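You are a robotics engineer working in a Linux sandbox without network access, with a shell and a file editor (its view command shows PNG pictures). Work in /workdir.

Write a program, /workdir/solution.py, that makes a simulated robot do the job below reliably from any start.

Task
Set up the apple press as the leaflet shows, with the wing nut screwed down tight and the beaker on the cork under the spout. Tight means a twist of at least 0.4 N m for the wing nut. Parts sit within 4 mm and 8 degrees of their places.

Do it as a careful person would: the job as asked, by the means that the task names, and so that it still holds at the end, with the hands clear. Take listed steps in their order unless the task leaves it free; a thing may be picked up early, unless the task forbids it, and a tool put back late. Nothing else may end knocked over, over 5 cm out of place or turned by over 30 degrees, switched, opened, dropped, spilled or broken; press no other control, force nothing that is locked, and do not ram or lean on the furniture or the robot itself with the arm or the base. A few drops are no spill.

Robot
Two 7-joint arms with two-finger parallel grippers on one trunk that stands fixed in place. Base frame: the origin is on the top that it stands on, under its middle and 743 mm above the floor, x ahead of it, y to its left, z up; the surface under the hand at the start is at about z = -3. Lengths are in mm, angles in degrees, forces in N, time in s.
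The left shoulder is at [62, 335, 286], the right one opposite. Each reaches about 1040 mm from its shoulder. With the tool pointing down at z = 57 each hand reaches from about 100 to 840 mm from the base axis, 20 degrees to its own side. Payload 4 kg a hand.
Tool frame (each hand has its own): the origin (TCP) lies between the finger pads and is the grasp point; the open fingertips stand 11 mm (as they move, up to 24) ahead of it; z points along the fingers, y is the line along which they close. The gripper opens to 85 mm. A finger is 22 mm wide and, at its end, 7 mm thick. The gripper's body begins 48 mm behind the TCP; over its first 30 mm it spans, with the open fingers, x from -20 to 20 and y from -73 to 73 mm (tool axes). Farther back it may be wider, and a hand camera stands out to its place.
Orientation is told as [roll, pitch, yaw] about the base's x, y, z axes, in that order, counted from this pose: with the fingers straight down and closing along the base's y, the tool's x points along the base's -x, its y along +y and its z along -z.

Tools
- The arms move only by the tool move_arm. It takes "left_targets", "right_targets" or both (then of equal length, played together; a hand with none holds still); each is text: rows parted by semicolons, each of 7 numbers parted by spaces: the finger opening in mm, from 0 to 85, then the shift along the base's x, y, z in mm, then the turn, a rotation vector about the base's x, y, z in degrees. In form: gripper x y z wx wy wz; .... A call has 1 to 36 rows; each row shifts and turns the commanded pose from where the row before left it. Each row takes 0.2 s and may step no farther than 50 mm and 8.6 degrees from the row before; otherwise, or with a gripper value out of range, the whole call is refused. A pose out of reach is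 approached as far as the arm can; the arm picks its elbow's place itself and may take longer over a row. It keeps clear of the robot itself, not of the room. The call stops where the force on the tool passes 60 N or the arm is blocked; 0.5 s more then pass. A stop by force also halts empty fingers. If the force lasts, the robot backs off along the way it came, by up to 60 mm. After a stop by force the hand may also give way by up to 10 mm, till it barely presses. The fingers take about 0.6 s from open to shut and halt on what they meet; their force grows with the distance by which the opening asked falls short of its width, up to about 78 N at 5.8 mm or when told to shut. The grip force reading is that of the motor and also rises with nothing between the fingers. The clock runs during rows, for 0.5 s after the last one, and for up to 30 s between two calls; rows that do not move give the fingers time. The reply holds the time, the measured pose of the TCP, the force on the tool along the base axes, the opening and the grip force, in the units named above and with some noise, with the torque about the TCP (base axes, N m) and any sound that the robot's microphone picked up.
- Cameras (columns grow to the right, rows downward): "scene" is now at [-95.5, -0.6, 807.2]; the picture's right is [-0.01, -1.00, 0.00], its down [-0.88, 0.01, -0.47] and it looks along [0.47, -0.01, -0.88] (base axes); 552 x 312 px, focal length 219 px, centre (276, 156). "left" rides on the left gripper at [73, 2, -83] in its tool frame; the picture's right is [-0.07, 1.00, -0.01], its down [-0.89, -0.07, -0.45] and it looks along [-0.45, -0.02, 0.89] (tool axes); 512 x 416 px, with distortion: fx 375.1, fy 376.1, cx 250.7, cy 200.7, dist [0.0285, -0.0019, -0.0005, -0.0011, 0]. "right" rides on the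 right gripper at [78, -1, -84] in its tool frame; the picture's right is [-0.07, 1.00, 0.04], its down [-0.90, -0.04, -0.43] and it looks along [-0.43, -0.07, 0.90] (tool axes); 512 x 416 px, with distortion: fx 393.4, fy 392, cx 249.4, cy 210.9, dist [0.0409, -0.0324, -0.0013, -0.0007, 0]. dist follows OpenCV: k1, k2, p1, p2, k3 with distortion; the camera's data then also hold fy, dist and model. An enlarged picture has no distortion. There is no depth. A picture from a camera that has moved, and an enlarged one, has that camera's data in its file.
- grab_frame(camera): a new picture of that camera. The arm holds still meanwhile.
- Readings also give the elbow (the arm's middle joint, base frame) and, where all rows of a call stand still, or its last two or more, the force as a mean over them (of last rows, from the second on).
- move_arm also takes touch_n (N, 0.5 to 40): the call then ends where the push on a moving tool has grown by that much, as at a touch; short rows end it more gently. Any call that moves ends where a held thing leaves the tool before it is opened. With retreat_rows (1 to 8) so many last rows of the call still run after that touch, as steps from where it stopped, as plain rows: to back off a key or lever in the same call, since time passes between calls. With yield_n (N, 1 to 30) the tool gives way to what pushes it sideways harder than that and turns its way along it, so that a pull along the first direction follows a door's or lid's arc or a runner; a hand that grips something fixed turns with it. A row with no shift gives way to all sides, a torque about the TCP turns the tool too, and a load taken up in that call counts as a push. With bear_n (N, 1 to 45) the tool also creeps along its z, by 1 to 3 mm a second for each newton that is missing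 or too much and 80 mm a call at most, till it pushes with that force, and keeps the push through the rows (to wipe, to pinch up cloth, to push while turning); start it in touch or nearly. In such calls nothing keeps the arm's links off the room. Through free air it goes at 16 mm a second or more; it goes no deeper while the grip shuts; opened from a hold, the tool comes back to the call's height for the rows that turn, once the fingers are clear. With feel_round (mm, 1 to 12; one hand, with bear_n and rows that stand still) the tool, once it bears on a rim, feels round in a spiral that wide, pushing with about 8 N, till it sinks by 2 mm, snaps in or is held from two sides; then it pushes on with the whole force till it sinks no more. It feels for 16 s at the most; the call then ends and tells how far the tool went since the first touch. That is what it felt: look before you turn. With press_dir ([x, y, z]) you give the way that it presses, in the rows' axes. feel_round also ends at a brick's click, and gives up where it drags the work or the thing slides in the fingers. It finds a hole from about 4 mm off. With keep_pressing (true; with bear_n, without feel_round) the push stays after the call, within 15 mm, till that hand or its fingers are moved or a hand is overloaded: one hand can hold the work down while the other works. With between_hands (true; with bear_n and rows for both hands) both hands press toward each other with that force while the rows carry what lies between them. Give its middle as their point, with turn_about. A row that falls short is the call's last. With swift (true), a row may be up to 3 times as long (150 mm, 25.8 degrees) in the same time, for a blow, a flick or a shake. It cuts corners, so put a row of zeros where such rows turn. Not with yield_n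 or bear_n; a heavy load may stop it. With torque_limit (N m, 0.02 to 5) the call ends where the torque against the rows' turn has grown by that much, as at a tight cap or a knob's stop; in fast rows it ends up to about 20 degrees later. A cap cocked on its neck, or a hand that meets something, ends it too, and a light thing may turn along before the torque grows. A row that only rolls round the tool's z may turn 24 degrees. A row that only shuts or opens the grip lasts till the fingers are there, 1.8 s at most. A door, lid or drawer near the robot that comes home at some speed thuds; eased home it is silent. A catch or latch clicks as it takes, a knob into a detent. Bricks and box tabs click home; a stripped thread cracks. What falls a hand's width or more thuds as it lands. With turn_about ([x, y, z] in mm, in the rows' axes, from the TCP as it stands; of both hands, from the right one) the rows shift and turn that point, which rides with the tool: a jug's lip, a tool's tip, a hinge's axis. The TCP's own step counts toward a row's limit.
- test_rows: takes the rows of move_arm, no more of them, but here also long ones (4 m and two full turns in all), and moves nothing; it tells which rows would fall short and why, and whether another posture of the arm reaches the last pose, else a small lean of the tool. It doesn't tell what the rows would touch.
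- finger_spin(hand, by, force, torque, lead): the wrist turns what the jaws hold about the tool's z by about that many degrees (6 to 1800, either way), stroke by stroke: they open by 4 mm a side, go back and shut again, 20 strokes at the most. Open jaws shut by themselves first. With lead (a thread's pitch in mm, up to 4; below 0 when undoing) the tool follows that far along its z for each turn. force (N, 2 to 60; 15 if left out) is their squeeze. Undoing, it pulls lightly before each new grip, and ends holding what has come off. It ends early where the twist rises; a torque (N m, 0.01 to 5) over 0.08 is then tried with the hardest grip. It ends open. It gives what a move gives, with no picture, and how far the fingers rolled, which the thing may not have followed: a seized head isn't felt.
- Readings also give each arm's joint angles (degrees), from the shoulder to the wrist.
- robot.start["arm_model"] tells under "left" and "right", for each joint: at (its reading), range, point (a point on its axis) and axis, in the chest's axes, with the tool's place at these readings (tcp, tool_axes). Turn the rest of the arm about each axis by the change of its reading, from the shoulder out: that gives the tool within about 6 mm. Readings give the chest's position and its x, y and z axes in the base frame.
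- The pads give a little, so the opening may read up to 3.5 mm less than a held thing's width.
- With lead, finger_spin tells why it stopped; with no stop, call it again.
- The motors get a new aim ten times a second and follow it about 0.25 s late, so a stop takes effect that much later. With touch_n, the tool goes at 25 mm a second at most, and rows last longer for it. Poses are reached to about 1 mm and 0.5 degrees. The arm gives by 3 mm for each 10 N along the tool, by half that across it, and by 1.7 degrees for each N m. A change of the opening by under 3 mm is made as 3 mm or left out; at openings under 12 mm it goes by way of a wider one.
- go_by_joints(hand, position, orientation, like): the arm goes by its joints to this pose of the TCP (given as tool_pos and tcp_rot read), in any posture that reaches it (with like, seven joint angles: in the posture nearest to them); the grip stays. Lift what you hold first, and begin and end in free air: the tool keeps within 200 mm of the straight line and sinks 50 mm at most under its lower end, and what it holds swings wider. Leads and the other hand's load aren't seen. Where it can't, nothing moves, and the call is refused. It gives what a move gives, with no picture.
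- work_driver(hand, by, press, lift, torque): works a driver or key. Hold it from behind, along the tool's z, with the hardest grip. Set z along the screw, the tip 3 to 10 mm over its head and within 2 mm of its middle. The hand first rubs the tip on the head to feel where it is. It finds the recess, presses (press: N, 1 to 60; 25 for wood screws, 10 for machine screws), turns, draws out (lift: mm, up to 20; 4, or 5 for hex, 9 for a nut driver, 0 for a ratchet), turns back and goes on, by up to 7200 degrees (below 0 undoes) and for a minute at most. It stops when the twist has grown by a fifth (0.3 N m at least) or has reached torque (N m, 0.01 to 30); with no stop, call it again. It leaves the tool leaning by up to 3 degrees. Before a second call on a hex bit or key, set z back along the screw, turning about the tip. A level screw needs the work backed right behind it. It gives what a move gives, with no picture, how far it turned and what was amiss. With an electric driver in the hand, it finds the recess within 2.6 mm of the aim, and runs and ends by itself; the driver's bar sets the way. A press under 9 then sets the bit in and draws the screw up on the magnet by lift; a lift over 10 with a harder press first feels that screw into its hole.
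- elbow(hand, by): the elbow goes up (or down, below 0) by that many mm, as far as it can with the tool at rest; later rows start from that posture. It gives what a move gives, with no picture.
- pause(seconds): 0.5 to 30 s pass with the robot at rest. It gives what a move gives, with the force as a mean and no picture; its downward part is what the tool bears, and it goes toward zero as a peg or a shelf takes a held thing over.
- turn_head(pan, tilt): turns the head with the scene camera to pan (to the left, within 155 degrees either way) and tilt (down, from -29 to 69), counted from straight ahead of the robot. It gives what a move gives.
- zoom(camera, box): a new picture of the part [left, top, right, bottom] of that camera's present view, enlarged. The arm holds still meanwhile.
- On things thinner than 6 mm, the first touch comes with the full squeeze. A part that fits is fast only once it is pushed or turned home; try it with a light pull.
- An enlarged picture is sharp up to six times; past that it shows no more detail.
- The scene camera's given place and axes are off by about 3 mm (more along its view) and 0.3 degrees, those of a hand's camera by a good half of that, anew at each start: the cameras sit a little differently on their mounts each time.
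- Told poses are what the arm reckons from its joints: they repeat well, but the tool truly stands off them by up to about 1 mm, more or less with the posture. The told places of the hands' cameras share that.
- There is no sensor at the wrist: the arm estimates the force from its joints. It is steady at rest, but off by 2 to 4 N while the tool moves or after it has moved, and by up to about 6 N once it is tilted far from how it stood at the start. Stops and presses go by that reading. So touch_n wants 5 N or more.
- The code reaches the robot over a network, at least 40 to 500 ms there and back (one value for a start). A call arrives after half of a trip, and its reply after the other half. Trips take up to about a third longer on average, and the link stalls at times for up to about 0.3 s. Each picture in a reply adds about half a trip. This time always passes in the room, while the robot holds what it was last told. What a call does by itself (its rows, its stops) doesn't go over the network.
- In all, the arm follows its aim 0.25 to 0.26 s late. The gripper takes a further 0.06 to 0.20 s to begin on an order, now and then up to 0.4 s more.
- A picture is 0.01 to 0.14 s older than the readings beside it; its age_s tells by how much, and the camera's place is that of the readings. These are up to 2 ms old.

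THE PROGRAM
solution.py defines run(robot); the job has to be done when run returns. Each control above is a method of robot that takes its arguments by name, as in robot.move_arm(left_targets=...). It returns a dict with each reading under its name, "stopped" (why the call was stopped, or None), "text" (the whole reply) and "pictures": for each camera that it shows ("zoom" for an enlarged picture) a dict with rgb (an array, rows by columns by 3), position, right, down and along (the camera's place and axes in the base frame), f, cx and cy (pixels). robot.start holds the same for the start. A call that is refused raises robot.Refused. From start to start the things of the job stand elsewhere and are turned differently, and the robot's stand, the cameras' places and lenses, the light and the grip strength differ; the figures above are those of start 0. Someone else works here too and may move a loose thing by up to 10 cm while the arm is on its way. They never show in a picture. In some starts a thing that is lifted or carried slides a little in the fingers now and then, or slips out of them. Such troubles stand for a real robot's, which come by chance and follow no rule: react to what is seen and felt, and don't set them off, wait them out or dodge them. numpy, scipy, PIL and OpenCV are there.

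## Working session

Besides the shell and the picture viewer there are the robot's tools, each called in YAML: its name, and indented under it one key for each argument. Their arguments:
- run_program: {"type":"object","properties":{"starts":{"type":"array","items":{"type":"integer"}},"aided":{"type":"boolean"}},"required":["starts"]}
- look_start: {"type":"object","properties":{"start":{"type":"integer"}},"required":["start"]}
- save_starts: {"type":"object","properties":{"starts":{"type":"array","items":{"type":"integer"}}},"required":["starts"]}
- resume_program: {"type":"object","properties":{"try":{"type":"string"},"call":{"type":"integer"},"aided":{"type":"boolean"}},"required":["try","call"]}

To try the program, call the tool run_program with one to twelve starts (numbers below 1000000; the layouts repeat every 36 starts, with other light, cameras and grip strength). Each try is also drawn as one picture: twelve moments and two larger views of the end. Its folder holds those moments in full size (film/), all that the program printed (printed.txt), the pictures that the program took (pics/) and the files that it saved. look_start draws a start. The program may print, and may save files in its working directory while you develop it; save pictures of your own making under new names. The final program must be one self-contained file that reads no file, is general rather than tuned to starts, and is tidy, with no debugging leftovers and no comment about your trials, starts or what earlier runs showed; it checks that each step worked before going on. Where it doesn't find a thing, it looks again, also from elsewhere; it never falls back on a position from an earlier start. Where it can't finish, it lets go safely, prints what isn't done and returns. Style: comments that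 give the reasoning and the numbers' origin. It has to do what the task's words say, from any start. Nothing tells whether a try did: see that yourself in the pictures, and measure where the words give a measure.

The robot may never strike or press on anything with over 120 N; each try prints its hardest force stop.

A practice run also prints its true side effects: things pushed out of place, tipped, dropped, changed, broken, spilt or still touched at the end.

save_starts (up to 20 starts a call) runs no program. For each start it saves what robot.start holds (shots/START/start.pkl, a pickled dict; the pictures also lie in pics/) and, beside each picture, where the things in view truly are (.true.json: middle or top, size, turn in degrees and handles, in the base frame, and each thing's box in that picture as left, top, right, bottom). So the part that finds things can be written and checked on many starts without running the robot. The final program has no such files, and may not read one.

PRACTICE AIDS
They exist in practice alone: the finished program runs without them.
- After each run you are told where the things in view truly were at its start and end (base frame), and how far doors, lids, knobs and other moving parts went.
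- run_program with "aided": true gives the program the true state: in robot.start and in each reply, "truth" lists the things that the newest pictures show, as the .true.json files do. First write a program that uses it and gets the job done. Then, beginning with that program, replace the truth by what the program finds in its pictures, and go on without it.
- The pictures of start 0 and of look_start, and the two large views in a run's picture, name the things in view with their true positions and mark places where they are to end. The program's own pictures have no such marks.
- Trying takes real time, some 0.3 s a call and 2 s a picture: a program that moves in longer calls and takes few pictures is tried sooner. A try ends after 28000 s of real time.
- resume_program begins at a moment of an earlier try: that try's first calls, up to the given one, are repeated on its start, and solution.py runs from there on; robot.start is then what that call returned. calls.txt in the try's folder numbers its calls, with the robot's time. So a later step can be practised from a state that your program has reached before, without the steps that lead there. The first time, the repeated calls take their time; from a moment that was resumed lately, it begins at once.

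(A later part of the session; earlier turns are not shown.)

```bash
cd /workdir/dev && cat src/55_grasp.py src/60_eyes.py
```

```text
# --------------------------------------------------------------------------------------
# Grasps, and the straight lines on which a part is taken up and put down.
# --------------------------------------------------------------------------------------

ROUND = ("drain board", "basket", "pressure plate", "beaker")
THREADED = ("drain board", "basket", "pressure plate", "wing nut")   # go over the spindle
RELEASE = 5.0   # the fingers let go by so much more than the part's width

Grasp = collections.namedtuple("Grasp", "pose width wide cost")
Line = collections.namedtuple("Line", "arm grasp poses postures cost")


def pinch(x, y, z, lean, width, end=1):
    """The tool pose that closes along y, with the pads' lowest corner at (end * x, y, z).

    The hand leans toward that end. A lean above 0 has the camera on the low side.
    """
    angle = np.radians(abs(lean))
    return (shift(end * (x - PAD_HALF * np.cos(angle)), y, z + PAD_HALF * np.sin(angle))
            @ turn(z=90 - 90 * end) @ turn(y=abs(lean)) @ DOWN @ turn(z=180 * (lean > 0))
            @ shift(z=-fingertip(width)))


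def grasps(part, any_hold=False):
    """Tool poses in the part's frame, the best first.

    The spindle comes up through the middle of the press, so the hand leans away from it, the
    more the lower the part goes. Else an upright hand is better: its camera looks down.
    With any_hold there are also grasps that only serve to bring a part out of a corner.
    """
    s, steep = part.scale, (8, -8, 25, -25, 40, -40, -55)
    # The middle and the width of what is pinched, then rows of x, z and leans for pinch().
    y, width, good, others = {
        "drain board": (0, 28 * s, [(2, 8 * s + 1.5, (38, 45, -56))], [(8, 10 * s, steep)]),
        "basket": (0, 6 * s, [(2, -9 * s - 2, (28, 40, -55))], [(6, -9 * s - 2, steep)]),
        "half-moon": (24 * s, 20 * s, [(30 * s, 10 * s + 2, (-25, 12, -12, 25, -40, 40)),
                                       (33, 16 * s + 1, (8, -8, 20, -20))],
                      [(x, 10 * s + 2, steep) for x in (36, 5, -15)]),
        "block": (0, 20 * s, [(33, 6 * s, (-8, 8, -25, 25, -40, 40))],
                  [(x, 13 * s, steep) for x in (41, 5, -20)]),
        "pressure plate": (0, 32 * s, [(PAD_HALF, 6 * s + 2, (0,)), (4, 6 * s + 2, steep[2:])], []),
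        "wing nut": (0, 26 * s, [(PAD_HALF, 4, (0,))], [(5, 4, steep)]),
        "beaker": (0, 56 * s, [(8, 24 * s, (22, 35, 48, -40, -55))], [(8, 24 * s, (0,))]),
    }[part.kind]
    holds = [(pinch(x, y, z, lean, width, end), width)
             for x, z, leans in good + others * any_hold for lean in leans
             for end in ((1, -1) if part.kind in ("basket", "half-moon") else (1,))]
    if part.kind == "wing nut" and any_hold:
        holds += [(pinch(x, 0, 13 * s, lean, 9 * s), 9 * s) for x in (40, -18) for lean in steep]
    if part.kind == "basket":
        # Its weight, 58 mm beside the wall, pries weak fingers open. With the hand rolled
        # outward, the outer finger bears lower on the wall and has half as much lever again.
        holds = [(shift(0, 58 * s, 63 * s) @ turn(x=-BASKET_ROLL) @ pose, 12.5 * s)
                 for pose, _ in holds]
    return [Grasp(pose, width, min(width + spare, MAX_OPENING), 3 * k / len(holds) + cost)
            for spare, cost in ((22, 0), (10, 3)) for k, (pose, width) in enumerate(holds)]


BASKET_ROLL = 16


def twins(kind, pose, free=False):
    """The poses in which a part looks the same, or all turns if its turn is free."""
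    pitch = 20 if free or kind in ROUND else 360 if kind == "half-moon" else 180
    return [pose @ turn(z=yaw) for yaw in range(0, 360, pitch)]


def between(a, b, part):
    move, spin = step_between(a, b)
    return stepped(a, move * part, spin * part)


UP = np.array([0.0, 0.0, 1.0])


class Planner(Room):
    """Chooses the hand, the grasp and the postures for a part."""

    def free_air(self, pose, direction, least, held=None):
        """The nearest pose in that direction from which the arm may swing."""
        balls = np.vstack([HAND_BALLS, held.balls]) if held else HAND_BALLS
        ways = np.arange(least, 400, 15)
        centres = apply(pose, balls[:, :3]) + ways[:, None, None] * direction
        balls = np.dstack([centres, np.tile(balls[:, 3], (len(ways), 1))])
        gaps = np.minimum(self.room_gaps(balls), ball_gaps(balls, self.posts)).min(axis=1)
        return stepped(pose, direction * ways[np.argmax(gaps > min(SWING_GAP + 5, gaps.max() - 1))])

    def pick_line(self, part, pose):
        """In along the fingers, where the camera keeps the part in view, and up.

        Beside the foot of an arm, both ends of the line stand off from it.
        """
        foot = min((arm.chain.foot for arm in self.arms), key=lambda at: norm(part.centre - at))
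        out = (part.centre - foot) * [1, 1, 0]
        out *= np.clip((200 - norm(out)) / 120, 0, 0.8) / norm(out)
        hover = self.free_air(pose, out - pose[:3, 2], 90)
        lifted = self.free_air(pose, out + UP, 70, part.at(inverse(pose) @ part.pose))
        return [hover, between(hover, pose, 0.5), pose, between(pose, lifted, 0.5), lifted]

    def place_line(self, held, seat):
        """Straight down, and out along the fingers; the beaker slides in under the spout."""
        pose = near = seat @ inverse(held.pose)
        local = apply(inverse(self.press.frame), seat[:3, 3])
        if held.kind == "beaker" and norm(local[:2] - [CORK_X, 0]) < 10:
            near = stepped(pose, 30 * self.press.pose[:3, 0] + 3 * UP)
        over = (SPINDLE_TOP - local[2]) * self.press.scale if norm(local[:2]) < 60 else 0
        hover = self.free_air(near, UP, over + 50, held)
        away = self.free_air(pose, -pose[:3, 2], 90)
        if near is pose:
            near = between(hover, pose, 0.5)
        return [hover, near, pose, between(pose, away, 0.5), away]

    def cheapest(self, arm, grasp, lines, courses, gap_of, haste):
        """The best course, with a cost for the way to it and for a tight fit of the hand."""
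        best, gap_of = None, functools.lru_cache(maxsize=None)(gap_of)
        costs = [each.cost + haste * norm(each.postures[0] - arm.posture) for each in courses]
        for cost, course in sorted(zip(costs, courses), key=lambda pair: pair[0]):
            if best and cost + 0.3 > best.cost:
                break
            gap = gap_of(course.index)
            cost += 4 * (1 - min(gap, 1)) ** 2
            if gap > 0 and (not best or cost < best.cost):
                best = Line(arm, grasp, lines[course.index], course.postures, cost)
        return best

    def picking(self, arm, part, grasp):
        hands = {k: arm.hand(pose @ grasp.pose, grasp.wide)
                 for k, pose in enumerate(twins(part.kind, part.pose))}
        if len(hands) < 3:   # a quick test spares most of the search
            hands = {k: hand for k, hand in hands.items() if self.hand_gap(hand, part) > 1}
        lines = [self.pick_line(part.at(hand.pose @ inverse(grasp.pose)), hand.pose)
                 for hand in hands.values() if hand.points[:, 2].min() > self.table + 2.5]

        def gap_of(index):
            hover, _, pose, _, lifted = lines[index]
            hands = [arm.hand(between(pose, hover, t), grasp.wide) for t in (0, 0.25, 0.6)]
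            hands += [arm.hand(between(pose, lifted, t), grasp.width) for t in (0.25, 0.6)]
            return (min(self.hand_gap(hand, part) for hand in hands) - 1) / 12

        courses = self.courses(arm, lines, last=part.at(inverse(grasp.pose)), without=part)
        return self.cheapest(arm, grasp, lines, courses, gap_of, 0.004)

    def placing(self, arm, held, grasp, seats, haste=0.004):
        lines = [self.place_line(held, pose) for seat in seats
                 for pose in twins(held.kind, seat, held.kind == "wing nut")]

        def gap_of(index):
            hover, near, pose, _, away = lines[index]
            hands = [arm.hand(between(pose, away, t), grasp.width + RELEASE) for t in (0, 0.3)]
            hands += [arm.hand(between(pose, near, t), grasp.width) for t in (0.4, 1)]
            return min(self.hand_gap(hand) for hand in hands) / 3

        courses = self.courses(arm, lines, first=held)
        return self.cheapest(arm, grasp, lines, courses, gap_of, haste)

    def choose(self, part, seats, any_hold=False):
        """The best way to pick the part up from which it can go to one of the seats."""
        best = None
        arms = sorted(self.arms, key=lambda arm: abs(norm(part.centre - arm.chain.foot) - 450))
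        for grasp, arm in itertools.product(grasps(part, any_hold), arms):
            if best and best.cost < grasp.cost + 1.5:
                break
            pick = self.picking(arm, part, grasp)
            place = pick and self.placing(arm, part.at(inverse(grasp.pose)), grasp, seats, 0)
            if place and (not best or pick.cost + place.cost + grasp.cost < best.cost):
                best = pick._replace(cost=pick.cost + place.cost + grasp.cost)
        return best

    def free_spots(self, count=4):
        """Places on the table, round the press and in easy reach, with the most room."""
        spots = apply(self.press.pose, grid((-420, 421), (-240, 241), 20).reshape(-1, 3))
        room = np.min([thing.distance(spots + 15 * UP) for thing in self.things], axis=0)
        reach = np.array([norm(spots - arm.chain.foot) for arm in self.arms])
        merit = (np.minimum(np.minimum(room, reach.min(axis=0) - 100), 150)
                 - 0.3 * np.maximum(np.abs(reach - 470).min(axis=0) - 80, 0))
        found = []
        for _ in range(count):
            found.append(shift(*spots[merit.argmax()]))
            merit[norm(spots - found[-1][:3, 3]) < 150] = -np.inf
        return found

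    def relay(self, part, seats):
        """A way to a free spot from which the part can be taken to its seat, and that spot."""
        for spot, yaw in itertools.product(self.free_spots(), (0, 90)):
            spot = spot @ turn(z=yaw)
            if self.choose(part.at(spot), seats):
                line = self.choose(part, [spot], any_hold=True)
                if line:
                    return line, spot
        return None, None


# --------------------------------------------------------------------------------------
# Looking: where the press, the parts and the room's fixtures are.
# --------------------------------------------------------------------------------------


def floating(thing):
    """A model that shifts (x, y, z) and turns about all three axes, round its middle."""
    pivot = shift(*thing.centre)
    return lambda x, view: thing.at(shift(*x[:3]) @ pivot @ turn(*x[3:]) @ inverse(pivot)
                                    @ thing.pose)


class Eyes(Planner):
    def __init__(self, robot):
        readings = dict(robot.start)
        super().__init__([Arm(robot, readings, side) for side in ("left", "right")])
        self.robot = robot
        self.head = View("scene", readings["pictures"]["scene"], balls=self.robot_balls())

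    def robot_balls(self, looking=None):
        return np.vstack([MAST, *(arm.post for arm in self.arms),
                          *(arm.body[:LINKS if arm is looking else None] for arm in self.arms)])

    def look(self, arm=None, points=None):
        """A picture round the points, by that arm's camera or else by the head's."""
        lens = copy.copy(arm.lens if arm else self.head)
        if arm:
            lens.pose = arm.pose @ arm.mount
        box = np.r_[0, 0, lens.size]
        if points is not None:
            pixels = lens.project(points)
            low = np.clip(pixels.min(axis=0), 0, lens.size - 40)
            box = np.r_[low, np.clip(pixels.max(axis=0), low + 40, lens.size)]
        picture = self.robot.zoom(camera=lens.camera, box=box.tolist())["pictures"]["zoom"]
        if not arm:
            return View("scene", picture, balls=self.robot_balls(), hands=[TRUNK])
        view = View(arm.side, picture, arm.pose[:3, :3] @ arm.camera_error, self.robot_balls(arm))
        # The arm settles a little after a reply, so the picture tells best where the tool was.
        view.tool, view.width = View(arm.side, picture).pose @ inverse(arm.mount), arm.width
        view.hands = [gripper(round(arm.width)).at(view.tool)]
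        return view

    def calibrate(self, arm):
        """The open fingers give the camera's distance from them, the nearly shut ones its aim."""
        views = []
        for opening in (30, MAX_OPENING):
            arm.grip(opening)
            box = Box((-15, -opening / 2 - 13, -30), (15, opening / 2 + 13, fingertip(opening) + 5))
            views.append(self.look(arm, apply(arm.pose, box.corners)))
            views[-1].hands = []
        error, result = fit_pads(views)
        if result.support > 0.6:
            arm.camera_error += error

    def go_and_face(self, arm, target, distance, slants, bearings):
        """Brings a hand's camera to look at the target, from one of these directions."""
        lines = []
        for slant, bearing in itertools.product(slants, bearings):
            # The target comes 6 degrees above the picture's middle, clear of the fingers.
            eye = (shift(*target) @ turn(z=bearing) @ turn(y=slant) @ shift(z=distance)
                   @ DOWN @ turn(z=-90) @ turn(x=-6))
            lines.append([eye @ inverse(arm.mount)] * 2)
        line = self.cheapest(arm, None, lines, self.courses(arm, lines), lambda index: 1, 0.01)
        if line:
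            self.approach(line)
        return bool(line)

    def approach(self, line):
        self.make_way(self.other(line.arm), line.arm.balls(line.postures).reshape(-1, 4))
        self.travel(line.arm, line.postures[0])

    def measure_press(self):
        """Views from three sides give the press's size and height, which one view confounds."""
        arm = min(self.arms, key=lambda each: abs(norm(self.press.centre - each.chain.foot) - 480))
        views, target = [], apply(self.press.frame, (15, 0, 110))
        bearings = np.arange(0, 360, 15)
        while len(views) < 3 and self.go_and_face(arm, target, 340, [28], bearings):
            views.append(self.look(arm, around(self.press, 12)))
            x, y, _ = views[-1].eye - target
            bearings = bearings[np.abs(wrap(bearings - np.degrees(np.arctan2(y, x)))) > 100]
        press = self.press

        def place(x, view):
            # It grows about the tray, whose place is the best known.
            pose = stepped(press.pose, x[:3] - UP * TRAY_RIM * x[4] / 100, (0, 0, x[3]))
            return press.at(pose, press.scale * (1 + x[4] / 100))

        result = fit(views, [(place, ())], (8, 8, 8, 2, 3), (5, 5, 6, 1, 1.5))
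        result = fit(views, [(place, ())], (8, 8, 8, 2, 3), (1.5, 1.5, 2, 0.5, 0.7), result.x)
        if len(views) < 2 or result.support < 0.5:
            raise Trouble("the press could not be measured")
        self.press = place(result.x, None)


def around(thing, margin):
    """Points that enclose a thing with a margin."""
    return (thing.points[::5, None] + margin * np.vstack([np.eye(3), -np.eye(3)])).reshape(-1, 3)
```

```bash
cd /workdir/dev && cat build.sh aid.py spy.py ed.py lib.py && cat x1.py
```

```text
#!/bin/bash
cd /workdir/dev; cat src/[0-9]*.py "$@" > ../solution.py; python3 -m py_compile ../solution.py; rm -rf ../__pycache__
KIND={'drain board':'drain board','press basket':'basket','half-moon plate':'half-moon','notched block':'block','pressure plate':'pressure plate','enamel beaker':'beaker','wing nut':'wing nut'}
def from_truth(t,s,table=None):
    k=KIND[t['name']]; P=shift(t['centre'][0],t['centre'][1],t['foot_top_z'][0] if table is None else table)@turn(z=t['yaw'])
    if k=='half-moon': P=P@shift(0,-27*s,0)
    return Thing(k,P,s)
def scale_table(T):
    ref={'drain board':134,'press basket':124,'half-moon plate':106,'notched block':84,'pressure plate':78,'wing nut':84}
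    a=[(t['size'][0],ref[t['name']]) for t in T if t['name'] in ref]
    return sum(x for x,y in a)/sum(y for x,y in a), float(np.mean([t['foot_top_z'][0] for t in T if t['name'] in KIND]))
def true_fixtures(T,press):
    F=[Thing('wall',press.pose,solids=[Box((-1500,440,-50),(1500,700,1500)),Box((-1500,240,700),(1500,700,1500)),Box((-1500,340,600),(1500,700,1500))])]
    for t in T:
        if t['name']=='press leaflet':
            h=np.array(t['size'])/2; F.append(Thing('leaflet',shift(*t['centre'])@turn(z=t['yaw']),solids=[Box(-h,h)]))
    return F
def seat_list(press):
    s=press.scale; f=lambda x,y,z,a=0: press.pose@shift(x*s,y*s,z*s)@turn(z=a)
    return [('drain board',[f(0,0,82)]),('basket',[f(0,0,90)]),('half-moon',[f(0,0,144),f(0,0,144,180)]),('block',[f(24,0,164,90),f(-24,0,164,90)]),('block',[f(0,24,180),f(0,-24,180)]),('pressure plate',[f(0,0,200)]),('wing nut',[f(0,0,242)]),('beaker',[f(118,0,13)])]

import pickle,time,traceback
np.set_printoptions(suppress=True,precision=1,linewidth=170)
LOG={'pics':[],'calls':[]}; OUT=[]
def say(*a): OUT.append(' '.join(str(x) for x in a))
def dump():
    pickle.dump(LOG,open('log.pkl','wb')); open('say.txt','w').write('\n'.join(OUT)+'\n')
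def tk(t): return t and (t.kind,t.pose.copy(),t.scale)
class Spy:
    def __init__(s,r): s.r=r; s.start=r.start; s.Refused=r.Refused; s.truth=r.start.get('truth'); LOG['start']=r.start
    def __getattr__(s,n):
        def f(**k):
            try: o=getattr(s.r,n)(**k)
            except s.r.Refused as e: say('  REFUSED',n,e,np.array(k.get('like',0))); raise
            if o.get('pictures'): s.truth=o.get('truth'); s.pic=o['pictures']
            LOG['calls'].append((n,k,{a:b for a,b in o.items() if a!='pictures'}))
            if n in('move_arm','go_by_joints','finger_spin'):
                h=k.get('hand') or ('left' if 'left_targets' in k else 'right'); g=lambda x:np.array(o[h+'_'+x])
                st=(o['stopped'] or '').replace("; the commanded pose now lies on the row's line, as far along as the tool got",'').replace('the force on the tool changed by as much as was asked','touch')
                say('  #%d t%.0f'%(len(LOG['calls']),o['time']),n[:2],h[0],g('tool_pos'),'F',g('ft_force'),'T',list(map(float,g('wrist_torque'))),'w',g('gripper_width'),g('grip_force'),st)
            return o
        return f
_look=Eyes.look
def look(self,arm=None,points=None):
    v=_look(self,arm,points)
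    LOG['pics'].append(dict(tag=traceback.extract_stack()[-2].name,call=len(LOG['calls']),camera=v.camera,pic=self.robot.pic['zoom'],error=v.eye-self.robot.pic['zoom']['position'],balls=v.balls,tool=v.tool,width=arm and arm.width,held=arm and tk(arm.held),truth=self.robot.truth,press=tk(self.press),loose=[tk(t) for t in self.loose],fitted=[tk(t) for t in self.fitted]))
    say('  pic',len(LOG['pics'])-1,v.camera,LOG['pics'][-1]['tag']); return v
Eyes.look=look
def resumed(robot):
    st=robot.start=dict(robot.start); st['pictures']={c:robot.grab_frame(camera=c)['pictures'][c] for c in ('left','right','scene')}
    return robot
def rel(a,b): m,w=step_between(a,b); return np.r_[m,w]
def sub(f,a,b,n=1):
    p='/workdir/dev/src/'+f if '/' not in f else f
    s=open(p).read(); assert s.count(a)>=1,('missing',f,a); assert n==0 or s.count(a)==n,('count',s.count(a),a)
    open(p,'w').write(s.replace(a,b))
def cut(f,a,b,new):
    p='/workdir/dev/src/'+f if '/' not in f else f
    s=open(p).read(); assert s.count(a)==1,(s.count(a),a); i=s.index(a); j=s.index(b,i+1) if b else len(s)
    open(p,'w').write(s[:i]+new+s[j:])
import glob,pickle,os,sys,time
for _f in sorted(glob.glob('/workdir/dev/src/[0-9]*.py')): exec(compile(open(_f).read(),_f,'exec'))
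from mont import mont
from truth import truth
np.set_printoptions(suppress=True,precision=2,linewidth=170)
def canvas(v,k=1):
    a=v.rgb.astype(float); im=(255*np.clip(a/np.percentile(a,99.7),0,1)**.75).astype(np.uint8)
    return cv2.resize(im,None,fx=k,fy=k,interpolation=cv2.INTER_CUBIC) if k!=1 else im.copy()
def draw(im,v,t,col=(0,255,255),screens=()):
    k=im.shape[1]/v.size[0]; P=apply(t.frame,t.edges(v.eye)[:,:3]); P=P[v.sees(P,screens)]
    for u in ((v.project(P)+.5)*k).astype(int): im[u[1]:u[1]+1+(k>1.2),u[0]:u[0]+1+(k>1.2)]=col
    return im
def shot(s): return pickle.load(open(f'/workdir/shots/{s}/start.pkl','rb'))
def allballs(st,r=None):
    r=r or st; B=[MAST]
    for h in ('left','right'):
        c=Chain(st,h); B+=[c.balls(r[h+'_joint angles'])[0],column(c.foot,c.points[0],50)]
    return np.vstack(B)
SHOTS=sorted(map(int,os.listdir('/workdir/shots')))
exec(open('/workdir/dev/aid.py').read())
def toolof(r,c):
    T=shift(*r[c+'_tool_pos']); T[:3,:3]=Rotation.from_euler('xyz',r[c+'_tcp_rot'],degrees=True).as_matrix(); return T@DOWN
def load(n): return pickle.load(open(glob.glob(f'/workdir/runs/{n}/log.pkl')[0],'rb'))
def mk(t): return t and Thing(*t)
def vw(p,error=None):
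    return View(p['camera'],p['pic'],p['error'] if error is None else error,p['balls'],[TRUNK] if p['tool'] is None else [gripper(round(p['width'])).at(p['tool'])])

def rel(a,b): m,w=step_between(a,b); return np.r_[m,w]
_sw=Arm.swing
def swing(arm,q,depth=0):
    try: _sw(arm,q)
    except arm.robot.Refused:
        say('  from',arm.side,arm.posture,'other',arm.readings[('left' if arm.side=='right' else 'right')+'_joint angles'],depth)
        if depth>=2:
            P=arm.chain.forward(np.linspace(arm.posture,q,8))[0][1:]; arm.move(*P); say('  rows err',arm.posture-q,rel(arm.pose,P[-1])); return
        swing(arm,(arm.posture+q)/2,depth+1); swing(arm,q,depth+1)
Arm.swing=swing
def work(robot):
    J=Eyes(robot); T=robot.truth; s,table=scale_table(T)
    tray=find_tray(J.head)
    J.press,r=fit_press(J.look(None,tray+np.array([[-190,0,-80],[190,0,-80],[0,190,-80],[0,-190,-80],[0,0,190]])),tray)
    J.fixtures=true_fixtures(T,J.press); J.loose=[from_truth(t,s,table) for t in T if t['name'] in KIND]
    for a in J.arms: J.calibrate(a)
    say('press0',J.press.pose[:3,3],yaw_of(J.press.pose),J.press.scale)
    J.measure_press(); say('press',J.press.pose[:3,3],yaw_of(J.press.pose),J.press.scale,'true',table,s)
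    s=J.press.scale
    for kind,seats in seat_list(J.press):
        while seats:
            p=[p for p in J.loose if p.kind==kind][0]; L=J.choose(p,seats); a=L.arm; g=L.grasp
            say('==',kind,a.side,g.cost,round(L.cost,1)); J.approach(L); a.grip(g.wide)
            others=[t for t in J.things if t is not p]
            v=J.look(a,around(p,20)); r=fit([v],[(upright(p),others)],(5,5,.3,5 if kind not in ROUND else 1e-3)); say('fit',r.x,round(r.support,2),round(r.share,2))
            q=upright(p)(r.x,v); D=q.pose@inverse(p.pose); pose=D@L.poses[2]
            a.move(pose@shift(z=-30)); 
            if a.move(pose,pace=5,touch_n=8): a.move(stepped(a.aim,UP))
            v=J.look(a,around(q,10)); r=fit([v],[(upright(q),others)],(2,2,.3,2 if kind not in ROUND else 1e-3)); say('fit2',r.x,round(r.support,2),round(r.share,2))
            a.grip(g.width+5); a.grip(0); a.held=p.at(inverse(g.pose)); J.loose.remove(p); say('width',round(g.width,1))
            a.move(D@L.poses[4])
            def inhand():
                h=a.held.at(a.pose@inverse(g.pose)); v=J.look(a,around(h,10)); h=h.at(v.tool@inverse(g.pose)); r=fit([v],[(floating(h),())],(1.5,1.5,1.5,2,2,2 if kind not in ROUND else 1e-3)); say('inhand',r.x,round(r.support,2),round(r.share,2)); return inverse(v.tool)@floating(h)(r.x,v).pose
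            inhand()
            M=J.placing(a,a.held,g,seats); J.approach(M); H=inhand()
            seat=M.poses[2]@a.held.pose; pose=M.poses[2]; pose=stepped(pose,(a.held.at(seat).centre-a.held.at(pose@H).centre)*[1,1,0]); a.move(stepped(M.poses[0],pose[:3,3]-M.poses[2][:3,3]))
            say('target',pose[:3,3])
            if kind=='beaker': a.move(M.poses[1]); a.move(stepped(pose,3*UP),pace=5,touch_n=8)
            for k in range(3):
                a.move(stepped(pose,-4*UP),pace=5,touch_n=8)
                d=a.pose[2,3]-pose[2,3]; say('short',round(d,1))
                if d<3 or kind=='wing nut': break
                inhand(); a.play([(a.opening,np.zeros(3),np.zeros(3))]*3,bear_n=8,feel_round=4,press_dir=[0,0,-1]); say(a.readings['text'][-300:].replace(chr(10),' ')); a.aim=a.pose; pose=pose.copy(); pose[:2,3]=a.aim[:2,3]
            else: return
            inhand()
            if kind=='wing nut': say('NUT',len(LOG['calls']),a.side); J.look(None,around(Thing(kind,seat,s),40)); return
            a.grip(g.width+RELEASE,2); a.held=None; q=p.at(seat)
            a.move(M.poses[4]); v=J.look(a,around(q,15)); r=fit([v],[(floating(q),J.things)],(2,2,2,2,2,2 if kind not in ROUND else 1e-3)); say('placed',r.x,round(r.support,2),round(r.share,2),q.centre,round(yaw_of(q.pose)),[(t['centre'],t['yaw'],t['tilt']) for t in robot.truth if KIND.get(t['name'])==kind and norm(t['centre']-q.centre)<20])
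            J.fitted.append(q); seats.pop(int(np.argmin([norm(p.at(x).centre-q.centre) for x in seats])))
def run(robot):
    try: work(Spy(robot))
    except Exception: say(traceback.format_exc())
    dump()
```

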